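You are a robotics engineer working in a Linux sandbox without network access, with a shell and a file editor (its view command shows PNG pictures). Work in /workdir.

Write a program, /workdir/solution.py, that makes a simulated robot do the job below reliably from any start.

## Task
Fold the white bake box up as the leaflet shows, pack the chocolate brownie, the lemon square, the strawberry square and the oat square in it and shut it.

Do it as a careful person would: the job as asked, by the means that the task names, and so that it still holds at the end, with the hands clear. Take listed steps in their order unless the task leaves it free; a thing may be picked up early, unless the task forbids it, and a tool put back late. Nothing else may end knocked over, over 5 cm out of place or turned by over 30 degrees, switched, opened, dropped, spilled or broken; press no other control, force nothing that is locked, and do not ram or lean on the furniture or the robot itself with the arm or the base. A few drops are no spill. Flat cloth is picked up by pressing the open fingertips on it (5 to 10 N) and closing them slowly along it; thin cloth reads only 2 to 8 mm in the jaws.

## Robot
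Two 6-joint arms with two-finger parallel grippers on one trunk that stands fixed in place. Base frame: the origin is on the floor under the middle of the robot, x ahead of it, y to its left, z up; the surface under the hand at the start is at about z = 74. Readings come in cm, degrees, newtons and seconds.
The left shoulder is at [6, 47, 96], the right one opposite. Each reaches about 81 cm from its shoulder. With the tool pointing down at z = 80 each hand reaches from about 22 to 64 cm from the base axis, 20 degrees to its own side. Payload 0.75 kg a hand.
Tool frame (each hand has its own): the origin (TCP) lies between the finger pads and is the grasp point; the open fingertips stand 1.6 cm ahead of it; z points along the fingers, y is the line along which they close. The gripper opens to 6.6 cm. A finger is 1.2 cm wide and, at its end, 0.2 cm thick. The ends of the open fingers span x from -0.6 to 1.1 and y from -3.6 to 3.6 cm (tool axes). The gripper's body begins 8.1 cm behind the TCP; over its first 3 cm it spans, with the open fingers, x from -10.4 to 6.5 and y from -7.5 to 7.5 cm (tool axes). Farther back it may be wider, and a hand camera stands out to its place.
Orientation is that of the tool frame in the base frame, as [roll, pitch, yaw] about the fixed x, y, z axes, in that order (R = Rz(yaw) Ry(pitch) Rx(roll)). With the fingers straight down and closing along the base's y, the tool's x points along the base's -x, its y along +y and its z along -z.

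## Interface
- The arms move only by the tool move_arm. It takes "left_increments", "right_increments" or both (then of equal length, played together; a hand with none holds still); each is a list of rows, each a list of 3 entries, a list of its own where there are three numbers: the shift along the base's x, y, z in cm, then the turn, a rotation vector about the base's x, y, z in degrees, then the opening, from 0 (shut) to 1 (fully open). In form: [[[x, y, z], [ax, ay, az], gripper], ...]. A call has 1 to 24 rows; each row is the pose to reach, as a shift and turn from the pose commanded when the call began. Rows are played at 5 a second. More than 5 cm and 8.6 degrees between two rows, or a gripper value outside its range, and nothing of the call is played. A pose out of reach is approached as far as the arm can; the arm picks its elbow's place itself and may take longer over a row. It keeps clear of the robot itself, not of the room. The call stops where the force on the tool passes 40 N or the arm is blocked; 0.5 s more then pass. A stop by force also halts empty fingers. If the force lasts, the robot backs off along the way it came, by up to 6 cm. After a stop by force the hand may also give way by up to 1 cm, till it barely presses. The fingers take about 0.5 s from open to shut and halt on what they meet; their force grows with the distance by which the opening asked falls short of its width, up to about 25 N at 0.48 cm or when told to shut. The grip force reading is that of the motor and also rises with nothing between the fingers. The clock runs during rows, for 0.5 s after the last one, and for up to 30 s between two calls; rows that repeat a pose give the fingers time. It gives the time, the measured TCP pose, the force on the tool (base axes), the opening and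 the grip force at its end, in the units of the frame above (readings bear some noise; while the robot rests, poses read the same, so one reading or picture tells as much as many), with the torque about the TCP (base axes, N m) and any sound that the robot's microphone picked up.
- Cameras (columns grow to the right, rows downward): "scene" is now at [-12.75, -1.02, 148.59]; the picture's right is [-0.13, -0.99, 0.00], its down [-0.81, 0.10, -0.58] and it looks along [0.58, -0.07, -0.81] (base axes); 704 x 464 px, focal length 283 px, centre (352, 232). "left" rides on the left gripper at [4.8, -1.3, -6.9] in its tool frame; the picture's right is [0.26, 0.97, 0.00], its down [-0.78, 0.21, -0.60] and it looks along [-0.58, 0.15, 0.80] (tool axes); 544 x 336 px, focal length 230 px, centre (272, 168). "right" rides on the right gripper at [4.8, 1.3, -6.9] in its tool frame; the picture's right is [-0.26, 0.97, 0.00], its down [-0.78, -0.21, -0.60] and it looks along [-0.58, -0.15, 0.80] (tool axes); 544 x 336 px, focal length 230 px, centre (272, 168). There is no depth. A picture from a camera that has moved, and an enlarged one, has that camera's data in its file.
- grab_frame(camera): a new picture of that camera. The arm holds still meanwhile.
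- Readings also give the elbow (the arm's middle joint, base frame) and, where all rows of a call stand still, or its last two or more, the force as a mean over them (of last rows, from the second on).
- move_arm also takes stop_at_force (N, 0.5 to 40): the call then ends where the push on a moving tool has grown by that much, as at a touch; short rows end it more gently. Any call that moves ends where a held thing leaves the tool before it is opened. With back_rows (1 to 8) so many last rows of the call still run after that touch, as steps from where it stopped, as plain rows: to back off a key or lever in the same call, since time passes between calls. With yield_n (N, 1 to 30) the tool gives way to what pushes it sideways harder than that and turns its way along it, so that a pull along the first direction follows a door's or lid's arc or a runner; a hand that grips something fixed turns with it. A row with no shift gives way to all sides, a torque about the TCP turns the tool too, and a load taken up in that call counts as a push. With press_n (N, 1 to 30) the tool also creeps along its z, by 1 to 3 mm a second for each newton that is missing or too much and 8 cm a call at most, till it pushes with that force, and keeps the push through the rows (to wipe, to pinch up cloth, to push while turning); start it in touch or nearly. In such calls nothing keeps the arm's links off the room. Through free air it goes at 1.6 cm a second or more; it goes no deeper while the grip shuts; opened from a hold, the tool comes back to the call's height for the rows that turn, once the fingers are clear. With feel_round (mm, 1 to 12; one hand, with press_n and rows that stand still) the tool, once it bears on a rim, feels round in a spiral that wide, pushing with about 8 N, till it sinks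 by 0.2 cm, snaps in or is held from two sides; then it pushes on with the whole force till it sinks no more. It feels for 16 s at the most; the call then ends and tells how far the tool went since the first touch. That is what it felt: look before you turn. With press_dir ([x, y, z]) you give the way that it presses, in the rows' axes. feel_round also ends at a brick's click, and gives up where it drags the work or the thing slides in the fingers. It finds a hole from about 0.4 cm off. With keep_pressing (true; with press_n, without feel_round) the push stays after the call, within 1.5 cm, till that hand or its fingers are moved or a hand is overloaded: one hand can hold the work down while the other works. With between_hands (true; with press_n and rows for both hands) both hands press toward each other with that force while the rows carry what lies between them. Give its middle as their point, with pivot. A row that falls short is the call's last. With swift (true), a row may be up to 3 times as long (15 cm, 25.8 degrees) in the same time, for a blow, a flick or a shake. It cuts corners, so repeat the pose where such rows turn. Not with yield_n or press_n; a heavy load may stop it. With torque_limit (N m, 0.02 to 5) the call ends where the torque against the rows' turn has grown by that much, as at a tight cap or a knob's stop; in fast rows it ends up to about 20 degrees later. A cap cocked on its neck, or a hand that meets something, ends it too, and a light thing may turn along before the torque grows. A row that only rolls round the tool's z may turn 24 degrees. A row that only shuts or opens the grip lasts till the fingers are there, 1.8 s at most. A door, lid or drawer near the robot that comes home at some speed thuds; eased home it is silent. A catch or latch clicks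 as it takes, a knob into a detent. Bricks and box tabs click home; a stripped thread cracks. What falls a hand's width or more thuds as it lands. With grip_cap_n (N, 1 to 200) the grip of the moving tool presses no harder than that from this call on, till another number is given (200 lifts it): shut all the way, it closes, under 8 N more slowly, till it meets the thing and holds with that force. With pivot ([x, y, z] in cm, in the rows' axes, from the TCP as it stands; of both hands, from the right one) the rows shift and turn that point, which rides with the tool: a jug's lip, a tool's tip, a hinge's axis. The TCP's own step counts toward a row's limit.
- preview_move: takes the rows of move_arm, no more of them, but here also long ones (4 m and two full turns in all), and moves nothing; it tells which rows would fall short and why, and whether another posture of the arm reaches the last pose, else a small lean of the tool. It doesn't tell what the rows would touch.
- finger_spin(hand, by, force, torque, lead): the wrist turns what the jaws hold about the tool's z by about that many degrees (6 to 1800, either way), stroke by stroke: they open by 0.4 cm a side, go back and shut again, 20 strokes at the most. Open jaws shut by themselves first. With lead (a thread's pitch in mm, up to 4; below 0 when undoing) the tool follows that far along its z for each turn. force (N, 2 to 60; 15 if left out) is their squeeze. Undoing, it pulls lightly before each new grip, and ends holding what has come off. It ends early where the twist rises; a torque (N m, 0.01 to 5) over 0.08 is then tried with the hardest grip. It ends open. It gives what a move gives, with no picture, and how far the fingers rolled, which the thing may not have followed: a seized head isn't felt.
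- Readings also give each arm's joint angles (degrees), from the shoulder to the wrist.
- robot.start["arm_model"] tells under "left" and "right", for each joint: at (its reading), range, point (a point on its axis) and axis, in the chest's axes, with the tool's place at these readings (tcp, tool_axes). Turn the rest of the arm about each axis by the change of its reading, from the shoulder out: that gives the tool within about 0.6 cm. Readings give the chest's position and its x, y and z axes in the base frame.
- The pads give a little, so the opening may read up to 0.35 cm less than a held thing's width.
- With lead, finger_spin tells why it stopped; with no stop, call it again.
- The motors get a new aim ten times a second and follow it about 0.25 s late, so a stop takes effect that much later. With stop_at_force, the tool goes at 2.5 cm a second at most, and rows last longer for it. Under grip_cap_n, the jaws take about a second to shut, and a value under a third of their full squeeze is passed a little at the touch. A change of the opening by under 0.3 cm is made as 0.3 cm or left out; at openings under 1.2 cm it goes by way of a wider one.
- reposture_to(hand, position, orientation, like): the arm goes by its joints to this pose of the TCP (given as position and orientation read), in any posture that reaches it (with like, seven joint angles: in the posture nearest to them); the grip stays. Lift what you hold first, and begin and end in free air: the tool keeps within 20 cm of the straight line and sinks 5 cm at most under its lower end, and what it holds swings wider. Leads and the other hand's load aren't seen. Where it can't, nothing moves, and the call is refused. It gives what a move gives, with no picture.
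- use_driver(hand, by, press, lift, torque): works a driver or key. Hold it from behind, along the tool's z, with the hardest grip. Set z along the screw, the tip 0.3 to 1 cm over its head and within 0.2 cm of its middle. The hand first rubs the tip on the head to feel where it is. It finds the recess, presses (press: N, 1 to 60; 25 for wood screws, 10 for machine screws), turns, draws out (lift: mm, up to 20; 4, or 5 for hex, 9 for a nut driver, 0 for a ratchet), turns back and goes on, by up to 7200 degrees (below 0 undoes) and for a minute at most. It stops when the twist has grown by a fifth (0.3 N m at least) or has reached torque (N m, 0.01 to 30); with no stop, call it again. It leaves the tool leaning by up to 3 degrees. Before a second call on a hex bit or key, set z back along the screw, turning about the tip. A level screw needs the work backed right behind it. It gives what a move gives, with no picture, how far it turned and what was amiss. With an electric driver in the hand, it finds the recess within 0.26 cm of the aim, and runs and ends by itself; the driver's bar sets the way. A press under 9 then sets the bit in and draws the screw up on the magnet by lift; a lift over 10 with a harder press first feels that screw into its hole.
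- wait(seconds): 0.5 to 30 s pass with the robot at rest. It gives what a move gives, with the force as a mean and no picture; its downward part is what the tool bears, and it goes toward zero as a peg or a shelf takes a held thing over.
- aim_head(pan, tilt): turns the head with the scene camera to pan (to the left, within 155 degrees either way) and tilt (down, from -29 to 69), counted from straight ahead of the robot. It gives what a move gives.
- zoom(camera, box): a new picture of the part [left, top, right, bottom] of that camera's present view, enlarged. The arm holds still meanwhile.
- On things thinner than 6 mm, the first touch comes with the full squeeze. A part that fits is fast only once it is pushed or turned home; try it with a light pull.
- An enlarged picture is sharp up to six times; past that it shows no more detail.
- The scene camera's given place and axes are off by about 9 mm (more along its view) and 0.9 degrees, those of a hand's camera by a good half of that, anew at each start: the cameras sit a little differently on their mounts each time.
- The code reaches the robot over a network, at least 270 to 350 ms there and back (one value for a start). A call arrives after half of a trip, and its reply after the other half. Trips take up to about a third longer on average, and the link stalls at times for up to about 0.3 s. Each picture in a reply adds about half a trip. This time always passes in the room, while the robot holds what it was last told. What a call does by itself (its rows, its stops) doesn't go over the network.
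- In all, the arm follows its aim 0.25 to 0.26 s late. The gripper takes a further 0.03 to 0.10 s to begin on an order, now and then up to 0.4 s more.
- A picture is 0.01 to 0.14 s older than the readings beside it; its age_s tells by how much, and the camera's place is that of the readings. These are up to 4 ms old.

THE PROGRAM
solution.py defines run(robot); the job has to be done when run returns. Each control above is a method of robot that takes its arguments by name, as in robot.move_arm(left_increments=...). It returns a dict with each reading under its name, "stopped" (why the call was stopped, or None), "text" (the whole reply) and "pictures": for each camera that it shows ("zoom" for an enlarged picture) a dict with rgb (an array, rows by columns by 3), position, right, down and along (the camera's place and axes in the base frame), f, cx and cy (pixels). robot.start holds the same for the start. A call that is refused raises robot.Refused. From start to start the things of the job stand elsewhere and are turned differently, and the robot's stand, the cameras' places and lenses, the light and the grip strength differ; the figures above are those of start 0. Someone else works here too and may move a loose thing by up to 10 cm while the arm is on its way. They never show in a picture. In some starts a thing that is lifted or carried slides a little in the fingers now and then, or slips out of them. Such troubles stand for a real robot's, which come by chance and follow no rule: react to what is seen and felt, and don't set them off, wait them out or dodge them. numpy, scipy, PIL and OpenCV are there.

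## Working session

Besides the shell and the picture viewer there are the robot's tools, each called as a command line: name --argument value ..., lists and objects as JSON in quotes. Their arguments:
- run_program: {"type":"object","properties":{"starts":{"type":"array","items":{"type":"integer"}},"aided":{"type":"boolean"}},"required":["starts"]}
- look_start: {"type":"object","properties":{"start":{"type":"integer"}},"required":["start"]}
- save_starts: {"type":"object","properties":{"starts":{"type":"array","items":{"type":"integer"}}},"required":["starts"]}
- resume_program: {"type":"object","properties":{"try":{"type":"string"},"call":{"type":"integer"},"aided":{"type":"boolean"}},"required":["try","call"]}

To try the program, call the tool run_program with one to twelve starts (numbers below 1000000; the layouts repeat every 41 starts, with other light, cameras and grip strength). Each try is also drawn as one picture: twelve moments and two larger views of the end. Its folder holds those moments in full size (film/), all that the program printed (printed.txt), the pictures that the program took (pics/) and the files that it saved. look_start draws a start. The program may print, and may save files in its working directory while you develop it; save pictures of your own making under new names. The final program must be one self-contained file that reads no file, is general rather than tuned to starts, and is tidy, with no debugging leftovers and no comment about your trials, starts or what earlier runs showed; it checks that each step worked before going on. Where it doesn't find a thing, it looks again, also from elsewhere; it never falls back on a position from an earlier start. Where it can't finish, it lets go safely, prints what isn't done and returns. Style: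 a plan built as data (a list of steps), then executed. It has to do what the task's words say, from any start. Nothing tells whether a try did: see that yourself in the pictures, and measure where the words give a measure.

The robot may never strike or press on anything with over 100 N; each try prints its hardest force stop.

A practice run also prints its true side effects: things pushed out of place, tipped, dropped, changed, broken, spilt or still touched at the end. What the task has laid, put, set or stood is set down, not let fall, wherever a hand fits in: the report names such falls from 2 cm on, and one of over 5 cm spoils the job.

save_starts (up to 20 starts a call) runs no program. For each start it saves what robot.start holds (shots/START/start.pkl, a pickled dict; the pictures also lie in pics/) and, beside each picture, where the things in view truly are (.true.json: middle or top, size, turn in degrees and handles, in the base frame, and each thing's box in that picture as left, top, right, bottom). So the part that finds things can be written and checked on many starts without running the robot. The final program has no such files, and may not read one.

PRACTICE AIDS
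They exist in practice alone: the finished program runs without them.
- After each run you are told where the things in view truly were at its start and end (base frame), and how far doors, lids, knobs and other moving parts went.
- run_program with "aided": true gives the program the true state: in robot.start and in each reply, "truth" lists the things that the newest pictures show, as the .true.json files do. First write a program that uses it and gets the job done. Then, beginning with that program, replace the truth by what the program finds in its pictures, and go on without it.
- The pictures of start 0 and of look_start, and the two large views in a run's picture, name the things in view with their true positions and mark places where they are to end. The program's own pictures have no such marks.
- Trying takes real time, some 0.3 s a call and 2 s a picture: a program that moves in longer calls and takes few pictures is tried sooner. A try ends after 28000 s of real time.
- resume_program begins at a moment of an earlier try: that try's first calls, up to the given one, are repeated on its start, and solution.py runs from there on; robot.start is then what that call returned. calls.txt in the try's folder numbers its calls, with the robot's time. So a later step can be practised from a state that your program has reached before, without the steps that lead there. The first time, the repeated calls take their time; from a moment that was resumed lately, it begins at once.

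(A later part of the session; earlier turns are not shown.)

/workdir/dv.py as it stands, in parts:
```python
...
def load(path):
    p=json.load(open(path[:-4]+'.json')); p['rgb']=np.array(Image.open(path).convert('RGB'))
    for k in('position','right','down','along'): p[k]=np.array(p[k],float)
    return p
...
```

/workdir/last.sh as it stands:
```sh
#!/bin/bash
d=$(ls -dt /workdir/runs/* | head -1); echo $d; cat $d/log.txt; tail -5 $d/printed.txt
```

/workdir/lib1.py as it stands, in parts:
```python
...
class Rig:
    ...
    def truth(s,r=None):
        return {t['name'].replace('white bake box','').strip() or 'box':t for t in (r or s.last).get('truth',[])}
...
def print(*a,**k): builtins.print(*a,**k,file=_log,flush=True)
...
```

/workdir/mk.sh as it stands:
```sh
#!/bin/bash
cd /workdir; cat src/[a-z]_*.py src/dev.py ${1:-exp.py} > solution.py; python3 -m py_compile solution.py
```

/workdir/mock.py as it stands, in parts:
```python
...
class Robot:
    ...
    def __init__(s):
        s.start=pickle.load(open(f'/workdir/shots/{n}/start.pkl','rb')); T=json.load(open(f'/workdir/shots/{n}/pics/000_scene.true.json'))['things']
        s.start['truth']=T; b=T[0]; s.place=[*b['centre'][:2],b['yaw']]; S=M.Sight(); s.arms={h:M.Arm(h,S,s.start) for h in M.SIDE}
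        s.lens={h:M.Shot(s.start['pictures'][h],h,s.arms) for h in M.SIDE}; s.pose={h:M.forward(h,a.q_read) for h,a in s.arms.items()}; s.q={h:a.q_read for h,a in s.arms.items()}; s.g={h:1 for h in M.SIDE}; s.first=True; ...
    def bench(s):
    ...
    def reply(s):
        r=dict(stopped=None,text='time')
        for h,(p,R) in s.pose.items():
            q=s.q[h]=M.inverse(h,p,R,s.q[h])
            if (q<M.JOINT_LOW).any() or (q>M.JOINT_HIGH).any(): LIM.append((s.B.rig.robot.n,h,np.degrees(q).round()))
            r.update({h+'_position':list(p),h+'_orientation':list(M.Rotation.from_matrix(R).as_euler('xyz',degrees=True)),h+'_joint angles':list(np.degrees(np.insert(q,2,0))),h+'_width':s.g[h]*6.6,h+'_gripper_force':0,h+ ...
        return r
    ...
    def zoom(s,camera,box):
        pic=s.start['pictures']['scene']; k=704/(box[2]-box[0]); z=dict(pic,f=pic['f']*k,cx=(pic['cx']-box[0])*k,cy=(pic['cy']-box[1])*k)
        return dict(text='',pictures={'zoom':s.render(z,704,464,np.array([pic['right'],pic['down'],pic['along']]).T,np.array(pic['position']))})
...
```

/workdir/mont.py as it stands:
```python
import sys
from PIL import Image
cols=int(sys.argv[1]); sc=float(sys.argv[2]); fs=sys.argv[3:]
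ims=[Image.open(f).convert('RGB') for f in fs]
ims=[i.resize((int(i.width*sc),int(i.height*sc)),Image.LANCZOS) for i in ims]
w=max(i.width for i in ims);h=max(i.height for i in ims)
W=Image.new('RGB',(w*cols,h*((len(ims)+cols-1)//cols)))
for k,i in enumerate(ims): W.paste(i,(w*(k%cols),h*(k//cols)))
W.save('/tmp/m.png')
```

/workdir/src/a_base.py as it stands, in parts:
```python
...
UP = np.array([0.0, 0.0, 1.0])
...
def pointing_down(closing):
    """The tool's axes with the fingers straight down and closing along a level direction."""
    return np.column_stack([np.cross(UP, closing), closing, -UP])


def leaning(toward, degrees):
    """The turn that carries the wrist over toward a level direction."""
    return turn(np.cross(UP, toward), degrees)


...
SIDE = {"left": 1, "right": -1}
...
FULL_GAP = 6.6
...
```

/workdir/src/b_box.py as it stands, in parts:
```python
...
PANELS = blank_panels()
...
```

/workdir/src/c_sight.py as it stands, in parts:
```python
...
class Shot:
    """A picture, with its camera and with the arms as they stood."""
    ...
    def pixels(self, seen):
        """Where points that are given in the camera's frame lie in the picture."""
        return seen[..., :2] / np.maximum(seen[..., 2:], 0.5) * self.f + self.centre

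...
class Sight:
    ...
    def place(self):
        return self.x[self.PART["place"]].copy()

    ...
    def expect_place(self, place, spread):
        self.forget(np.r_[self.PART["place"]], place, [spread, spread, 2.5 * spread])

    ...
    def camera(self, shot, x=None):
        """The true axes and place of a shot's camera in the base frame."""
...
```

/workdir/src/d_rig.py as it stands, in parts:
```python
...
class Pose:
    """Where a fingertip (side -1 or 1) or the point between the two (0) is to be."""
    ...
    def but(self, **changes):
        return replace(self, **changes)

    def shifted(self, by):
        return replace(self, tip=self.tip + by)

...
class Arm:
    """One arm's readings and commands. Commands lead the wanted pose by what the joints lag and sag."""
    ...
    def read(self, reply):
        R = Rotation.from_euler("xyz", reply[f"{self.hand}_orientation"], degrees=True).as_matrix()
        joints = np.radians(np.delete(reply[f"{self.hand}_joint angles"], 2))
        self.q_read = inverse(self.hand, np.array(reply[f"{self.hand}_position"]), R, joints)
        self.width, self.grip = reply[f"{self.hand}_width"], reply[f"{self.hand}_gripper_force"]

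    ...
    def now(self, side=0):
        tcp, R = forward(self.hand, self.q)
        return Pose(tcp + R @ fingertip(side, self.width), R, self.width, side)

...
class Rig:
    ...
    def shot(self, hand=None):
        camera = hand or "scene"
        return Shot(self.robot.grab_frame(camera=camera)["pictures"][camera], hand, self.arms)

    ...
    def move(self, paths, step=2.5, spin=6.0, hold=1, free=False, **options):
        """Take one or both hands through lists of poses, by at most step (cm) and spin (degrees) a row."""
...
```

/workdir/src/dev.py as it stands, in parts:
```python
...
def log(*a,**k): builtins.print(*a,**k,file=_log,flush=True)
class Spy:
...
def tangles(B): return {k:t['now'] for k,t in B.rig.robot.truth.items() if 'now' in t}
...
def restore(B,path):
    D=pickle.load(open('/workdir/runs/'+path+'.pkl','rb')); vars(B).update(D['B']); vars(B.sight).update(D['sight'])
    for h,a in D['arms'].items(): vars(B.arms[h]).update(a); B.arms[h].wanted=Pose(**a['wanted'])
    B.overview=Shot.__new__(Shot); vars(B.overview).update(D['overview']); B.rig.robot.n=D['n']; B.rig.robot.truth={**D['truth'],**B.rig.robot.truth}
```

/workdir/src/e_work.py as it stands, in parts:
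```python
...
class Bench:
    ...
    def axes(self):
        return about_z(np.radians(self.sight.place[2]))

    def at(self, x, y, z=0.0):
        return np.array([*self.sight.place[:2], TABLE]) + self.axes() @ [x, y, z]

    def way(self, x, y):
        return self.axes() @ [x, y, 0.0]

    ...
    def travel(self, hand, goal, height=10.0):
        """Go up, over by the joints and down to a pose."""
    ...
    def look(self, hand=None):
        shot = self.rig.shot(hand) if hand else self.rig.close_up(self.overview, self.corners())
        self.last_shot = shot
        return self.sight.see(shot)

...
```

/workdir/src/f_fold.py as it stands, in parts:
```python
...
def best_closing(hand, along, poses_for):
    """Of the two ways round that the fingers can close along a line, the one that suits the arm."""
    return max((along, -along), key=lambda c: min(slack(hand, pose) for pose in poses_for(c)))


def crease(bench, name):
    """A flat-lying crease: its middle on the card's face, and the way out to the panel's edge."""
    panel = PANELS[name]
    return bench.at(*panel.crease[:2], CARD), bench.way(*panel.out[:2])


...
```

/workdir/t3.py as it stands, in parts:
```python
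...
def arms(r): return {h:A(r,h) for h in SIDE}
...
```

```bash
cd /workdir; cat >> src/dev.py <<'E'
def observe(B,tip,toward,lean=35,h='right'):
    R=leaning(-toward,lean)@pointing_down(np.cross(UP,toward)*1.0)
    if (R[:,0]@toward)>0: R=leaning(-toward,lean)@pointing_down(-np.cross(UP,toward))
    B.travel(h,Pose(np.array(tip,float),R),14)
def peek(B,name,target,size=5,h='right'):
    lens=Shot(B.rig.robot.start['pictures'][h],h,{k:Arm(k,B.sight,B.rig.robot.start) for k in SIDE}) if h else B.overview
    if h: lens.arms={k:(a.q_read,a.width) for k,a in B.arms.items()}
    R,p=B.sight.camera(lens); s=(target-p)@R; uv=lens.pixels(s); W,H=lens.grey.shape[::-1]; hw=min(W/2,size*lens.f/s[2]); half=np.array([hw,hw*H/W]); uv=np.clip(uv,half,[W,H]-half)
    im=B.rig.robot.zoom(camera=h or 'scene',box=[*(uv-half),*(uv+half)])['pictures']['zoom']['rgb'].copy()
    cv2.putText(im,name,(4,22),0,.8,(0,255,0),2); B._pk=getattr(B,'_pk',0)+1; cv2.imwrite('pk%02d.png'%B._pk,im[...,::-1])
E
cat > exp.py <<'E'
def trial(B,h,name,lean,squeeze,spin,press=22,pk=False,inset=1.1,pn=None):
    arm=B.arms[h]; length=PANELS[name].length
    middle,out=crease(B,name)
    def poses(c):
        st=Pose(middle-out*inset,leaning(-out,lean)@pointing_down(c),FULL_GAP,-int(np.sign(c@out)))
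        return st,st.but(R=leaning(-out,42)@pointing_down(c))
    c=best_closing(h,out,poses); st=poses(c)[0]
    if np.linalg.norm(arm.wanted.tip-st.tip)>8: B.travel(h,st.shifted(UP*6),7)
    B.sight.expect_place(B.sight.place,.5); ok=B.look(h); middle,out=crease(B,name); c=out*np.sign(c@out); st=poses(c)[0]
    bx=lambda:(np.array(B.rig.robot.truth['box']['centre'][:2])-B.sight.place[:2])@B.axes()[:2,0]
    tx=lambda:(arm.now(st.side).tip-middle)@out
    b0=bx(); tag=str((lean,squeeze,press))
    B.move(h,st.shifted(UP*1.5),st.shifted(UP*.1),st.but(push=-press*UP),step=.8,hold=2)
    t0=tx()
    st=st.but(tip=np.r_[arm.now(st.side).tip[:2],st.tip[2]],push=-press*UP,gap=length+inset-.8,width=length+inset)
    B.move(h,st,step=.1,hold=4,grip_cap_n=squeeze)
    z=[arm.now(s).tip[2]-74 for s in(st.side,-st.side)]; w,g=arm.width,arm.grip; b1=bx(); t1=tx(); f1=B.rig.reply[h+'_ft_force'][2]
    if pk: peek(B,tag+' pinch',middle+out*2+UP,4.5)
    B.move(h,st.but(R=leaning(-out,11)@pointing_down(c),width=w,gap=w-.6),spin=spin,hold=1)
    z2=[arm.now(s).tip[2]-74 for s in(st.side,-st.side)]; b2=bx(); t2=tx()
    m='z %.2f %.2f w%.2f g%.0f F%.0f-> z %.2f %.2f w%.2f g%.0f F%.0f'%(*z,w,g,f1,*z2,arm.width,arm.grip,B.rig.reply[h+'_ft_force'][2]),'A',tangles(B).get(name)
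    if pk: peek(B,tag+' roll',middle+out*2+UP,4.5)
    up=arm.wanted.but(push=0*UP).shifted(UP*.5)
    B.move(h,up,up.but(gap=6.6,width=6.6).shifted(UP*.5),poses(c)[0].shifted(UP*6))
    log(B.rig.robot.n,tag,*m,'box',np.array([b1,b2,bx()])-b0,'tip',np.array([t0,t1,t2]))
def run(robot):
    B=Bench(Spy(robot)); restore(B,'018_start8/sides'); h='left'
    observe(B,B.at(10,-22,4),B.way(0,1))
    for k,(lean,sq,spin,pr) in enumerate(((-2.6,6,1.5,22),(-3.5,6,1.5,22),(-2.6,6,1.5,32),(-3.5,6,1.5,32),(-2.6,3,1.5,32),(-3.5,3,1.5,32),(-2,6,1.5,32),(-2.6,10,1.5,32))):
        trial(B,h,'right side',lean,sq,spin,pr,k<4)
E
./mk.sh; python3 mock.py 8 2>&1 | tail -3
```

```text
mock ok; limit rows 0 [] []
```

resume_program --try "018_start8" --call 128 --aided true

```text
start 8: the program crashed; ended at 373 s after 7 calls; force stops 0; side effects: bake box is still touched; bake box right side is still touched; picture: runs/023_start8/film.png
truly, at the start (base frame, cm): white bake box middle [40.4, 20.9, 74.1], turned -14.0 degrees; chocolate brownie middle [62.3, -30.2, 76.2], turned 37.0 degrees; white bake box inside top [40.4, 21.1, 74.3], turned -14.0 degrees; lemon square middle [57.0, -23.9, 76.2], turned 30.0 degrees; strawberry square middle [53.0, -16.6, 76.2], turned 36.0 degrees; oat square middle [47.8, -10.3, 76.2], turned 32.0 degrees; white bake box front wall middle [37.8, 10.1, 74.1], turned to -0.0 degrees (shut 90.0, open 0.0); white bake box wall top middle [37.1, 7.4, 74.1], turned to -0.0 degrees (shut 90.0, open 0.0); white bake box left front ear middle [27.4, 12.5, 74.1], turned to -0.0 degrees (shut 90.0, open 0.0); white bake box inner wall middle [36.5, 4.7, 74.1], turned to 0.0 degrees (shut 90.0, open 0.0); white bake box left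 side middle [30.1, 23.4, 74.1], turned to 0.0 degrees (shut 90.0, open 0.0); white bake box right front ear middle [48.1, 7.5, 74.1], turned to -0.0 degrees (shut 90.0, open 0.0); slate board middle [55.0, -20.2, 74.6], turned 34.0 degrees; white bake box right side middle [50.7, 18.4, 74.1], turned to 0.0 degrees (shut 90.0, open 0.0); white bake box back wall middle [43.0, 31.7, 74.1], turned to -0.0 degrees (shut 90.0, open 0.0); white bake box left back ear middle [32.7, 34.2, 74.1], turned to 0.0 degrees (shut 90.0, open 0.0)
truly, at the end (base frame, cm): white bake box middle [38.1, 22.6, 74.1], turned -17.0 degrees; chocolate brownie middle [62.3, -30.2, 76.2], turned 37.0 degrees; white bake box inside top [38.1, 22.8, 74.3], turned -17.0 degrees; strawberry square middle [53.0, -16.6, 76.2], turned 36.0 degrees; oat square middle [47.8, -10.3, 76.2], turned 32.0 degrees; white bake box right side middle [48.2, 19.4, 74.2], turned to 0.4 degrees (shut 90.0, open 0.0); white bake box right front ear middle [44.9, 8.7, 74.2], turned to 0.1 degrees (shut 90.0, open 0.0); white bake box right back ear middle [51.5, 30.0, 74.2], turned to 0.1 degrees (shut 90.0, open 0.0); white bake box inner wall middle [33.1, 6.7, 74.2], turned to 0.0 degrees (shut 90.0, open 0.0); white bake box wall top middle [34.0, 9.3, 74.2], turned to -0.0 degrees (shut 90.0, open 0.0); white bake box front wall middle [34.8, 12.0, 74.2], turned to 0.0 degrees (shut 90.0, open 0.0); white bake box back wall middle [41.4, 33.2, 74.2], turned to 0.0 degrees (shut 90.0, open 0.0); white bake box left side middle [28.4, 25.6, 75.6], turned to 37.1 degrees (shut 90.0, open 0.0); white bake box right lid wing middle [53.8, 40.8, 74.2], turned to 0.0 degrees (shut 90.0, open 0.0); white bake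 box left front ear middle [25.1, 14.8, 75.6], turned to 0.0 degrees (shut 90.0, open 0.0); white bake box left back ear middle [31.7, 36.2, 75.6], turned to 0.0 degrees (shut 90.0, open 0.0)
truly, parts that move: white bake box front wall turns from 90 (shut) to 0 (open) degrees: -0 at the start, -0 to -0 on the way, 0 at the end; white bake box wall top turns from 90 (shut) to 0 (open) degrees: -0 at the start, -0 to -0 on the way, -0 at the end; white bake box left front ear turns from 90 (shut) to 0 (open) degrees: -0 at the start, -0 to -0 on the way, 0 at the end; white bake box inner wall turns from 90 (shut) to 0 (open) degrees: 0 at the start, 0 to 0 on the way, 0 at the end; white bake box left side turns from 90 (shut) to 0 (open) degrees: 0 at the start, 0 to 37.1 on the way, 37.1 at the end; white bake box right front ear turns from 90 (shut) to 0 (open) degrees: -0 at the start, -0 to 0.1 on the way, 0.1 at the end; white bake box right side turns from 90 (shut) to 0 (open) degrees: 0 at the start, 0 to 0.4 on the way, 0.4 at the end; white bake box back wall turns from 90 (shut) to 0 (open) degrees: -0 at the start, -0 to -0 on the way, 0 at the end
Traceback (most recent call last):
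  File "solution.py", line 962, in run
    trial(B,h,'right side',lean,sq,spin,pr,k<4)
    ~~~~~^^^^^^^^^^^^^^^^^^^^^^^^^^^^^^^^^^^^^^
  File "solution.py", line 950, in trial
    if pk: peek(B,tag+' pinch',middle+out*2+UP,4.5)
           ~~~~^^^^^^^^^^^^^^^^^^^^^^^^^^^^^^^^^^^^
  File "solution.py", line 928, in peek
    lens=Shot(B.rig.robot.start['pictures'][h],h,{k:Arm(k,B.sight,B.rig.robot.start) for k in SIDE}) if h else B.overview
              ~~~~~~~~~~~~~~~~~~~~~~~~~~~~~^^^
KeyError: 'right'
```

```bash
cd /workdir; ./last.sh | cut -c1-190 | head -40; d=$(ls -dt runs/* | head -1); python3 mont.py 2 1 $d/pk*.png
```

```text
/workdir/runs/023_start8
           ~~~~^^^^^^^^^^^^^^^^^^^^^^^^^^^^^^^^^^^^
  File "solution.py", line 928, in peek
    lens=Shot(B.rig.robot.start['pictures'][h],h,{k:Arm(k,B.sight,B.rig.robot.start) for k in SIDE}) if h else B.overview
              ~~~~~~~~~~~~~~~~~~~~~~~~~~~~~^^^
KeyError: 'right'Traceback (most recent call last):
  File "/workdir/mont.py", line 4, in <module>
    ims=[Image.open(f).convert('RGB') for f in fs]
         ~~~~~~~~~~^^^
    fp = builtins.open(filename, "rb")
FileNotFoundError: [Errno 2] No such file or directory: 'runs/023_start8/pk*.png'
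```

```bash
cd /workdir; python3 - <<'E'
s=open('src/dev.py').read()
s=s.replace("lens=Shot(B.rig.robot.start['pictures'][h],h,{k:Arm(k,B.sight,B.rig.robot.start) for k in SIDE}) if h else B.overview","L=vars(Spy).get('L') or {}; Spy.L=L\n    if h and h not in L: L[h]=B.rig.shot(h)\n    lens=L[h] if h else B.overview")
open('src/dev.py','w').write(s)
s=open('mock.py').read()
s=s.replace("pic=s.start['pictures']['scene']; k=704","pic=s.start['pictures']['scene']; k=704")
open('mock.py','w').write(s)
E
./mk.sh; python3 mock.py 8 2>&1 | tail -3
```

```text
mock ok; limit rows 0 [] []
```

resume_program --try "018_start8" --call 128 --aided true

```text
start 8: the program ran to its end; ended at 462 s after 53 calls; force stops 0; side effects: none; picture: runs/024_start8/film.png
truly, at the start (base frame, cm): white bake box middle [40.4, 20.9, 74.1], turned -14.0 degrees; chocolate brownie middle [62.3, -30.2, 76.2], turned 37.0 degrees; white bake box inside top [40.4, 21.1, 74.3], turned -14.0 degrees; lemon square middle [57.0, -23.9, 76.2], turned 30.0 degrees; strawberry square middle [53.0, -16.6, 76.2], turned 36.0 degrees; oat square middle [47.8, -10.3, 76.2], turned 32.0 degrees; white bake box front wall middle [37.8, 10.1, 74.1], turned to -0.0 degrees (shut 90.0, open 0.0); white bake box wall top middle [37.1, 7.4, 74.1], turned to -0.0 degrees (shut 90.0, open 0.0); white bake box left front ear middle [27.4, 12.5, 74.1], turned to -0.0 degrees (shut 90.0, open 0.0); white bake box inner wall middle [36.5, 4.7, 74.1], turned to 0.0 degrees (shut 90.0, open 0.0); white bake box left side middle [30.1, 23.4, 74.1], turned to 0.0 degrees (shut 90.0, open 0.0); white bake box right front ear middle [48.1, 7.5, 74.1], turned to -0.0 degrees (shut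 90.0, open 0.0); slate board middle [55.0, -20.2, 74.6], turned 34.0 degrees; white bake box right side middle [50.7, 18.4, 74.1], turned to 0.0 degrees (shut 90.0, open 0.0); white bake box back wall middle [43.0, 31.7, 74.1], turned to -0.0 degrees (shut 90.0, open 0.0); white bake box left back ear middle [32.7, 34.2, 74.1], turned to 0.0 degrees (shut 90.0, open 0.0)
truly, at the end (base frame, cm): white bake box middle [36.4, 23.6, 74.2], turned -18.0 degrees; chocolate brownie middle [62.3, -30.2, 76.2], turned 37.0 degrees; white bake box inside top [36.5, 23.7, 74.3], turned -18.0 degrees; strawberry square middle [53.0, -16.6, 76.2], turned 36.0 degrees; oat square middle [47.8, -10.3, 76.2], turned 32.0 degrees; white bake box right side middle [46.5, 20.2, 74.2], turned to 0.5 degrees (shut 90.0, open 0.0); white bake box right front ear middle [43.0, 9.6, 74.2], turned to 0.1 degrees (shut 90.0, open 0.0); white bake box right back ear middle [50.0, 30.8, 74.2], turned to 0.1 degrees (shut 90.0, open 0.0); white bake box inner wall middle [31.2, 7.7, 74.2], turned to 0.0 degrees (shut 90.0, open 0.0); white bake box wall top middle [32.1, 10.3, 74.2], turned to -0.0 degrees (shut 90.0, open 0.0); white bake box front wall middle [32.9, 13.0, 74.2], turned to 0.0 degrees (shut 90.0, open 0.0); white bake box back wall middle [39.9, 34.1, 74.2], turned to 0.0 degrees (shut 90.0, open 0.0); white bake box left side middle [26.8, 26.7, 75.6], turned to 37.0 degrees (shut 90.0, open 0.0); slate board middle [55.0, -20.2, 74.6], turned 34.0 degrees; white bake box right lid wing middle [52.5, 41.5, 74.2], turned to 0.0 degrees (shut 90.0, open 0.0); white bake box left front ear middle [23.3, 16.1, 75.6], turned to 0.0 degrees (shut 90.0, open 0.0)
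truly, parts that move: white bake box front wall turns from 90 (shut) to 0 (open) degrees: -0 at the start, -0 to 0.1 on the way, 0 at the end; white bake box wall top turns from 90 (shut) to 0 (open) degrees: -0 at the start, -0 to -0 on the way, -0 at the end; white bake box left front ear turns from 90 (shut) to 0 (open) degrees: -0 at the start, -0 to -0 on the way, 0 at the end; white bake box inner wall turns from 90 (shut) to 0 (open) degrees: 0 at the start, 0 to 0 on the way, 0 at the end; white bake box left side turns from 90 (shut) to 0 (open) degrees: 0 at the start, 0 to 37.1 on the way, 37 at the end; white bake box right front ear turns from 90 (shut) to 0 (open) degrees: -0 at the start, -0 to 0.1 on the way, 0.1 at the end; white bake box right side turns from 90 (shut) to 0 (open) degrees: 0 at the start, 0 to 15.8 on the way, 0.5 at the end; white bake box back wall turns from 90 (shut) to 0 (open) degrees: -0 at the start, -0 to 0.1 on the way, 0 at the end
```

```bash
cd /workdir; ./last.sh | cut -c1-190 | head -40; d=$(ls -dt runs/* | head -1); python3 mont.py 2 1 $d/pk*.png
```

```text
/workdir/runs/024_start8
140 (-2.6, 6, 22) z 0.31 0.09 w5.77 g6 F20-> z 0.35 1.30 w5.21 g0 F17 A 0.0 box [ 0.19  0.1  -0.25] tip [-0.98 -0.81 -0.79]
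147 (-3.5, 6, 22) z 0.29 0.03 w5.56 g7 F20-> z 0.33 1.22 w4.87 g0 F19 A 0.0 box [ 0.22  0.   -0.19] tip [-0.86 -0.58 -0.7 ]
154 (-2.6, 6, 32) z 0.27 0.08 w5.81 g4 F32-> z 0.32 1.36 w5.63 g4 F24 A 14.8 box [ 0.1   0.1  -0.25] tip [-0.93 -0.88 -0.91]
161 (-3.5, 6, 32) z 0.25 -0.01 w5.88 g4 F27-> z 0.31 1.23 w5.18 g0 F27 A 0.1 box [ 0.1   0.1  -0.13] tip [-0.74 -0.66 -0.63]
166 (-2.6, 3, 32) z 0.27 0.08 w5.95 g2 F29-> z 0.33 1.28 w5.28 g0 F26 A 0.1 box [ 0.    0.   -0.22] tip [-0.92 -0.89 -0.92]
171 (-3.5, 3, 32) z 0.28 0.04 w6.19 g2 F25-> z 0.31 1.34 w5.56 g0 F27 A 0.1 box [ 0.    0.   -0.13] tip [-0.81 -0.77 -0.76]
176 (-2, 6, 32) z 0.26 0.14 w5.95 g5 F33-> z 0.33 1.25 w5.28 g0 F27 A 0.1 box [ 0.09  0.09 -0.22] tip [-1.14 -1.12 -1.11]
181 (-2.6, 10, 32) z 0.24 0.03 w5.84 g9 F31-> z 0.32 1.40 w5.77 g9 F24 A 15.8 box [ 0.09  0.09 -0.35] tip [-1.08 -1.06 -1.1 ]
```

View /tmp/m.png

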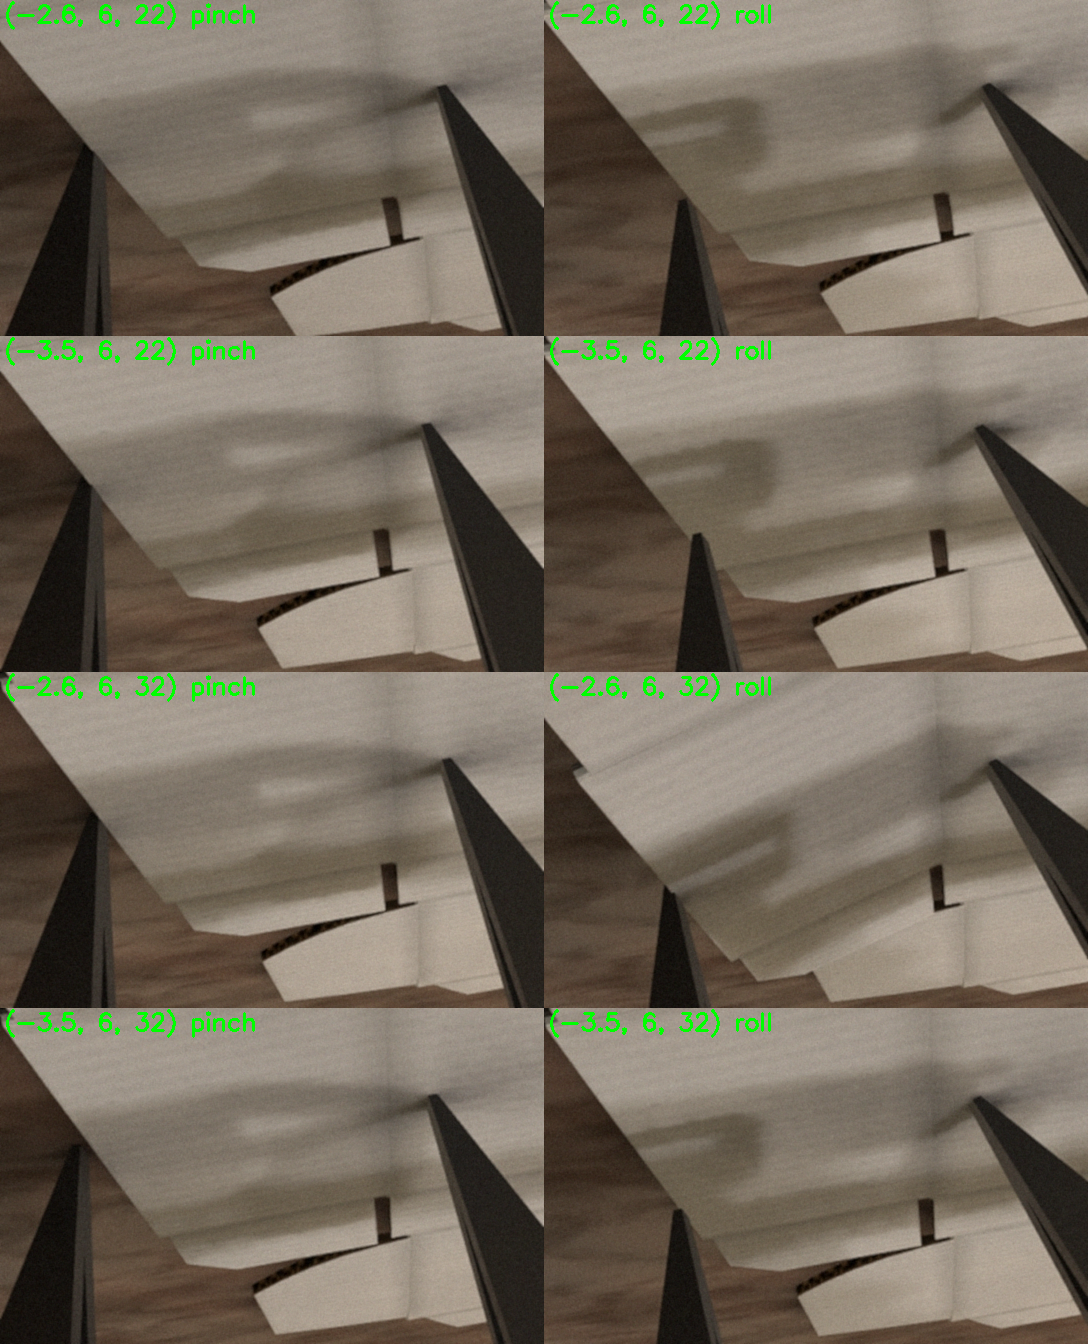

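```bash
cd /workdir; python3 - <<'E'
s=open('exp.py').read()
a=s.index("    observe(")
s=s[:a]+'''    for k,(lean,sq,spin,pr) in enumerate([(-2.6,10,1.5,32)]*3+[(-2.6,14,1.5,32)]*3+[(-3.2,14,1.5,32)]*2+[(-2,14,1.5,32)]*2+[(-2.6,14,6,32)]*2+[(-2.6,10,1.5,26)]*2+[(-2.6,20,1.5,32)]*2):
        trial(B,h,'right side',lean,sq,spin,pr,inset=1.3)
'''
s=s.replace("B.move(h,up,up.but(gap=6.6,width=6.6).shifted(UP*.5),poses(c)[0].shifted(UP*6))","B.move(h,up,up.shifted(UP*.3),up.but(gap=6.6,width=6.6).shifted(UP*1),poses(c)[0].shifted(UP*6))")
open('exp.py','w').write(s)
E
./mk.sh; python3 mock.py 8 2>&1 | tail -3
```

```text
mock ok; limit rows 0 [] []
```

resume_program --try "018_start8" --call 128 --aided true

```text
start 8: the program ran to its end; ended at 536 s after 82 calls; force stops 0; side effects: none; picture: runs/025_start8/film.png
truly, at the start (base frame, cm): white bake box middle [40.4, 20.9, 74.1], turned -14.0 degrees; chocolate brownie middle [62.3, -30.2, 76.2], turned 37.0 degrees; white bake box inside top [40.4, 21.1, 74.3], turned -14.0 degrees; lemon square middle [57.0, -23.9, 76.2], turned 30.0 degrees; strawberry square middle [53.0, -16.6, 76.2], turned 36.0 degrees; oat square middle [47.8, -10.3, 76.2], turned 32.0 degrees; white bake box front wall middle [37.8, 10.1, 74.1], turned to -0.0 degrees (shut 90.0, open 0.0); white bake box wall top middle [37.1, 7.4, 74.1], turned to -0.0 degrees (shut 90.0, open 0.0); white bake box left front ear middle [27.4, 12.5, 74.1], turned to -0.0 degrees (shut 90.0, open 0.0); white bake box inner wall middle [36.5, 4.7, 74.1], turned to 0.0 degrees (shut 90.0, open 0.0); white bake box left side middle [30.1, 23.4, 74.1], turned to 0.0 degrees (shut 90.0, open 0.0); white bake box right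 front ear middle [48.1, 7.5, 74.1], turned to -0.0 degrees (shut 90.0, open 0.0); slate board middle [55.0, -20.2, 74.6], turned 34.0 degrees; white bake box right side middle [50.7, 18.4, 74.1], turned to 0.0 degrees (shut 90.0, open 0.0); white bake box back wall middle [43.0, 31.7, 74.1], turned to -0.0 degrees (shut 90.0, open 0.0); white bake box left back ear middle [32.7, 34.2, 74.1], turned to 0.0 degrees (shut 90.0, open 0.0)
truly, at the end (base frame, cm): white bake box middle [30.4, 26.5, 74.2], turned -19.0 degrees; chocolate brownie middle [62.3, -30.2, 76.2], turned 37.0 degrees; white bake box inside top [30.5, 26.7, 74.3], turned -19.0 degrees; lemon square middle [57.0, -23.9, 76.2], turned 30.0 degrees; strawberry square middle [53.0, -16.6, 76.2], turned 36.0 degrees; oat square middle [47.8, -10.3, 76.2], turned 32.0 degrees; white bake box right side middle [40.4, 23.0, 74.7], turned to 12.6 degrees (shut 90.0, open 0.0); white bake box right front ear middle [36.6, 12.4, 74.7], turned to -0.2 degrees (shut 90.0, open 0.0); white bake box right back ear middle [44.0, 33.5, 74.7], turned to -0.1 degrees (shut 90.0, open 0.0); white bake box front wall middle [26.7, 16.0, 74.2], turned to 0.0 degrees (shut 90.0, open 0.0); white bake box back wall middle [34.1, 37.0, 74.2], turned to 0.0 degrees (shut 90.0, open 0.0); white bake box wall top middle [25.8, 13.4, 74.2], turned to -0.0 degrees (shut 90.0, open 0.0); white bake box inner wall middle [24.9, 10.8, 74.2], turned to -0.0 degrees (shut 90.0, open 0.0); white bake box left side middle [20.9, 29.9, 75.6], turned to 36.6 degrees (shut 90.0, open 0.0); white bake box right lid wing middle [46.8, 44.1, 74.2], turned to 0.1 degrees (shut 90.0, open 0.0); white bake box left front ear middle [17.1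, 19.3, 75.6], turned to -0.1 degrees (shut 90.0, open 0.0)
truly, parts that move: white bake box front wall turns from 90 (shut) to 0 (open) degrees: -0 at the start, -0 to 0.2 on the way, 0 at the end; white bake box wall top turns from 90 (shut) to 0 (open) degrees: -0 at the start, -0 to -0 on the way, -0 at the end; white bake box left front ear turns from 90 (shut) to 0 (open) degrees: -0 at the start, -0.1 to -0 on the way, -0.1 at the end; white bake box inner wall turns from 90 (shut) to 0 (open) degrees: 0 at the start, 0 to 0 on the way, -0 at the end; white bake box left side turns from 90 (shut) to 0 (open) degrees: 0 at the start, 0 to 37.1 on the way, 36.6 at the end; white bake box right front ear turns from 90 (shut) to 0 (open) degrees: -0 at the start, -0.2 to 0.1 on the way, -0.2 at the end; white bake box right side turns from 90 (shut) to 0 (open) degrees: 0 at the start, 0 to 29.7 on the way, 12.6 at the end; white bake box back wall turns from 90 (shut) to 0 (open) degrees: -0 at the start, -0 to 0.1 on the way, 0 at the end
```

```bash
cd /workdir; ./last.sh | cut -c1-190 | head -40
```

```text
/workdir/runs/025_start8
135 (-2.6, 10, 32) z 0.28 0.06 w5.98 g8 F32-> z 0.33 1.44 w5.88 g10 F26 A 16.0 box [ 0.1   0.1  -0.13] tip [-1.2  -1.16 -1.2 ]
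140 (-2.6, 10, 32) z 0.27 0.05 w5.95 g7 F31-> z 0.31 1.41 w5.84 g9 F25 A 17.4 box [ 0.    0.   -0.35] tip [-1.2  -1.17 -1.19]
145 (-2.6, 10, 32) z 0.27 0.05 w5.92 g8 F33-> z 0.31 1.41 w5.81 g10 F26 A 19.6 box [ 0.    0.   -0.44] tip [-1.17 -1.16 -1.17]
150 (-2.6, 14, 32) z 0.26 0.05 w5.84 g12 F30-> z 0.31 1.36 w5.74 g12 F24 A 21.3 box [ 0.    0.   -0.63] tip [-1.19 -1.14 -1.17]
155 (-2.6, 14, 32) z 0.24 0.02 w5.77 g13 F30-> z 0.27 1.34 w5.67 g12 F22 A 22.9 box [ 0.1   0.1  -0.57] tip [-1.12 -1.03 -1.06]
160 (-2.6, 14, 32) z 0.25 0.02 w5.81 g16 F34-> z 0.32 1.40 w5.71 g12 F24 A 24.4 box [ 0.    0.   -0.54] tip [-1.18 -1.12 -1.17]
165 (-3.2, 14, 32) z 0.25 -0.02 w5.74 g13 F33-> z 0.30 1.38 w5.63 g13 F23 A 26.0 box [ 0.1   0.1  -0.76] tip [-1.15 -0.96 -1.03]
170 (-3.2, 14, 32) z 0.26 0.00 w5.74 g13 F32-> z 0.31 1.35 w5.60 g13 F24 A 26.9 box [ 0.1   0.1  -0.57] tip [-1.13 -1.02 -1.04]
175 (-2, 14, 32) z 0.22 0.06 w5.92 g13 F30-> z 0.31 1.37 w5.74 g11 F24 A 27.2 box [ 0.1   0.   -0.76] tip [-1.35 -1.31 -1.31]
180 (-2, 14, 32) z 0.24 0.08 w5.95 g12 F31-> z 0.30 1.38 w5.81 g11 F24 A 27.7 box [ 0.1   0.1  -0.57] tip [-1.34 -1.34 -1.35]
185 (-2.6, 14, 32) z 0.23 -0.00 w5.71 g13 F30-> z 0.28 1.33 w5.56 g10 F23 A 29.7 box [ 0.    0.   -0.47] tip [-1.21 -1.16 -1.14]
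190 (-2.6, 14, 32) z 0.23 0.02 w5.81 g13 F33-> z 0.29 1.34 w5.71 g13 F22 A 27.5 box [ 0.    0.   -0.76] tip [-1.25 -1.22 -1.25]
195 (-2.6, 10, 26) z 0.24 0.01 w5.81 g9 F26-> z 0.32 1.38 w5.63 g9 F20 A 29.7 box [ 0.    0.   -0.44] tip [-1.29 -1.27 -1.27]
200 (-2.6, 10, 26) z 0.25 0.03 w5.77 g9 F25-> z 0.31 1.32 w5.63 g9 F19 A 28.5 box [ 0.09  0.09 -0.25] tip [-1.27 -1.24 -1.24]
205 (-2.6, 20, 32) z 0.23 0.03 w5.74 g13 F34-> z 0.29 1.35 w5.56 g15 F22 A 29.6 box [ 0.09  0.09 -0.54] tip [-1.22 -1.08 -1.1 ]
210 (-2.6, 20, 32) z 0.23 0.01 w5.77 g13 F33-> z 0.28 1.34 w5.60 g14 F23 A 29.6 box [ 0.09  0.09 -0.57] tip [-1.26 -1.19 -1.19]
```

```bash
cd /workdir
python3 - <<'E'
import json
for n in range(20):
    T={}
    for c in('scene','left','right'):
        for t in json.load(open(f'shots/{n}/pics/000_{c}.true.json'))['things']: T[t['name']]=t
    f=lambda k:'(%5.1f %5.1f %4d)'%(*T[k]['centre'][:2],T[k]['yaw']) if k in T else '-'
    lf=[k for k in T if 'leaflet' in k or 'sheet' in k]
    print(n,f('white bake box'),'slate',f('slate board'),[(k[:12],f(k),T[k].get('size')) for k in lf][:1])
print(list(T))
E
python3 mont.py 4 0.45 $(for n in $(seq 0 19); do echo shots/$n/pics/000_scene.png; done)
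```

```text
0 ( 35.9  17.7  -17) slate ( 43.8 -15.3   68) []
1 ( 36.7  26.0  -16) slate ( 36.6 -13.3  -19) []
2 ( 32.4  10.6   -3) slate - []
3 ( 47.7  26.5  -16) slate ( 42.1 -10.5  -16) []
4 ( 34.0   7.1  -34) slate ( 55.6 -27.3 -175) []
5 ( 32.4   6.6   -9) slate ( 42.5 -37.5  -77) []
6 ( 33.6  -3.8   24) slate ( 41.1 -30.0  -83) []
7 ( 29.8  16.1    8) slate ( 42.8 -27.7 -147) []
8 ( 40.4  20.9  -14) slate ( 55.0 -20.2   34) []
9 ( 37.4  17.1  -17) slate ( 52.9 -14.0   58) []
10 ( 38.2  12.4   11) slate ( 51.1 -18.5   94) []
11 ( 32.5   5.2  -22) slate ( 45.9 -24.6 -118) []
12 ( 39.9  23.0  -12) slate ( 54.3 -19.2  -74) []
13 ( 42.5   7.3   -9) slate ( 41.5 -19.4  -99) []
14 ( 45.2  21.5   -3) slate ( 39.2 -10.0   50) []
15 ( 41.9   8.1   -8) slate ( 44.6 -19.1   93) []
16 ( 27.0  19.4   11) slate ( 43.5  -7.5  114) []
17 ( 31.4  14.8    4) slate ( 43.0 -27.4  176) []
18 ( 48.1  26.4   -2) slate ( 41.0 -17.4  178) []
19 ( 45.4  14.6    2) slate ( 48.9 -23.6 -157) []
['white bake box', 'chocolate brownie', 'white bake box inside', 'lemon square', 'strawberry square', 'oat square', 'white bake box left front ear', 'slate board', 'white bake box left side', 'white bake box front wall', 'white bake box wall top', 'white bake box inner wall', 'white bake box left back ear', 'white bake box right front ear', 'white bake box right side', 'white bake box back wall']
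```

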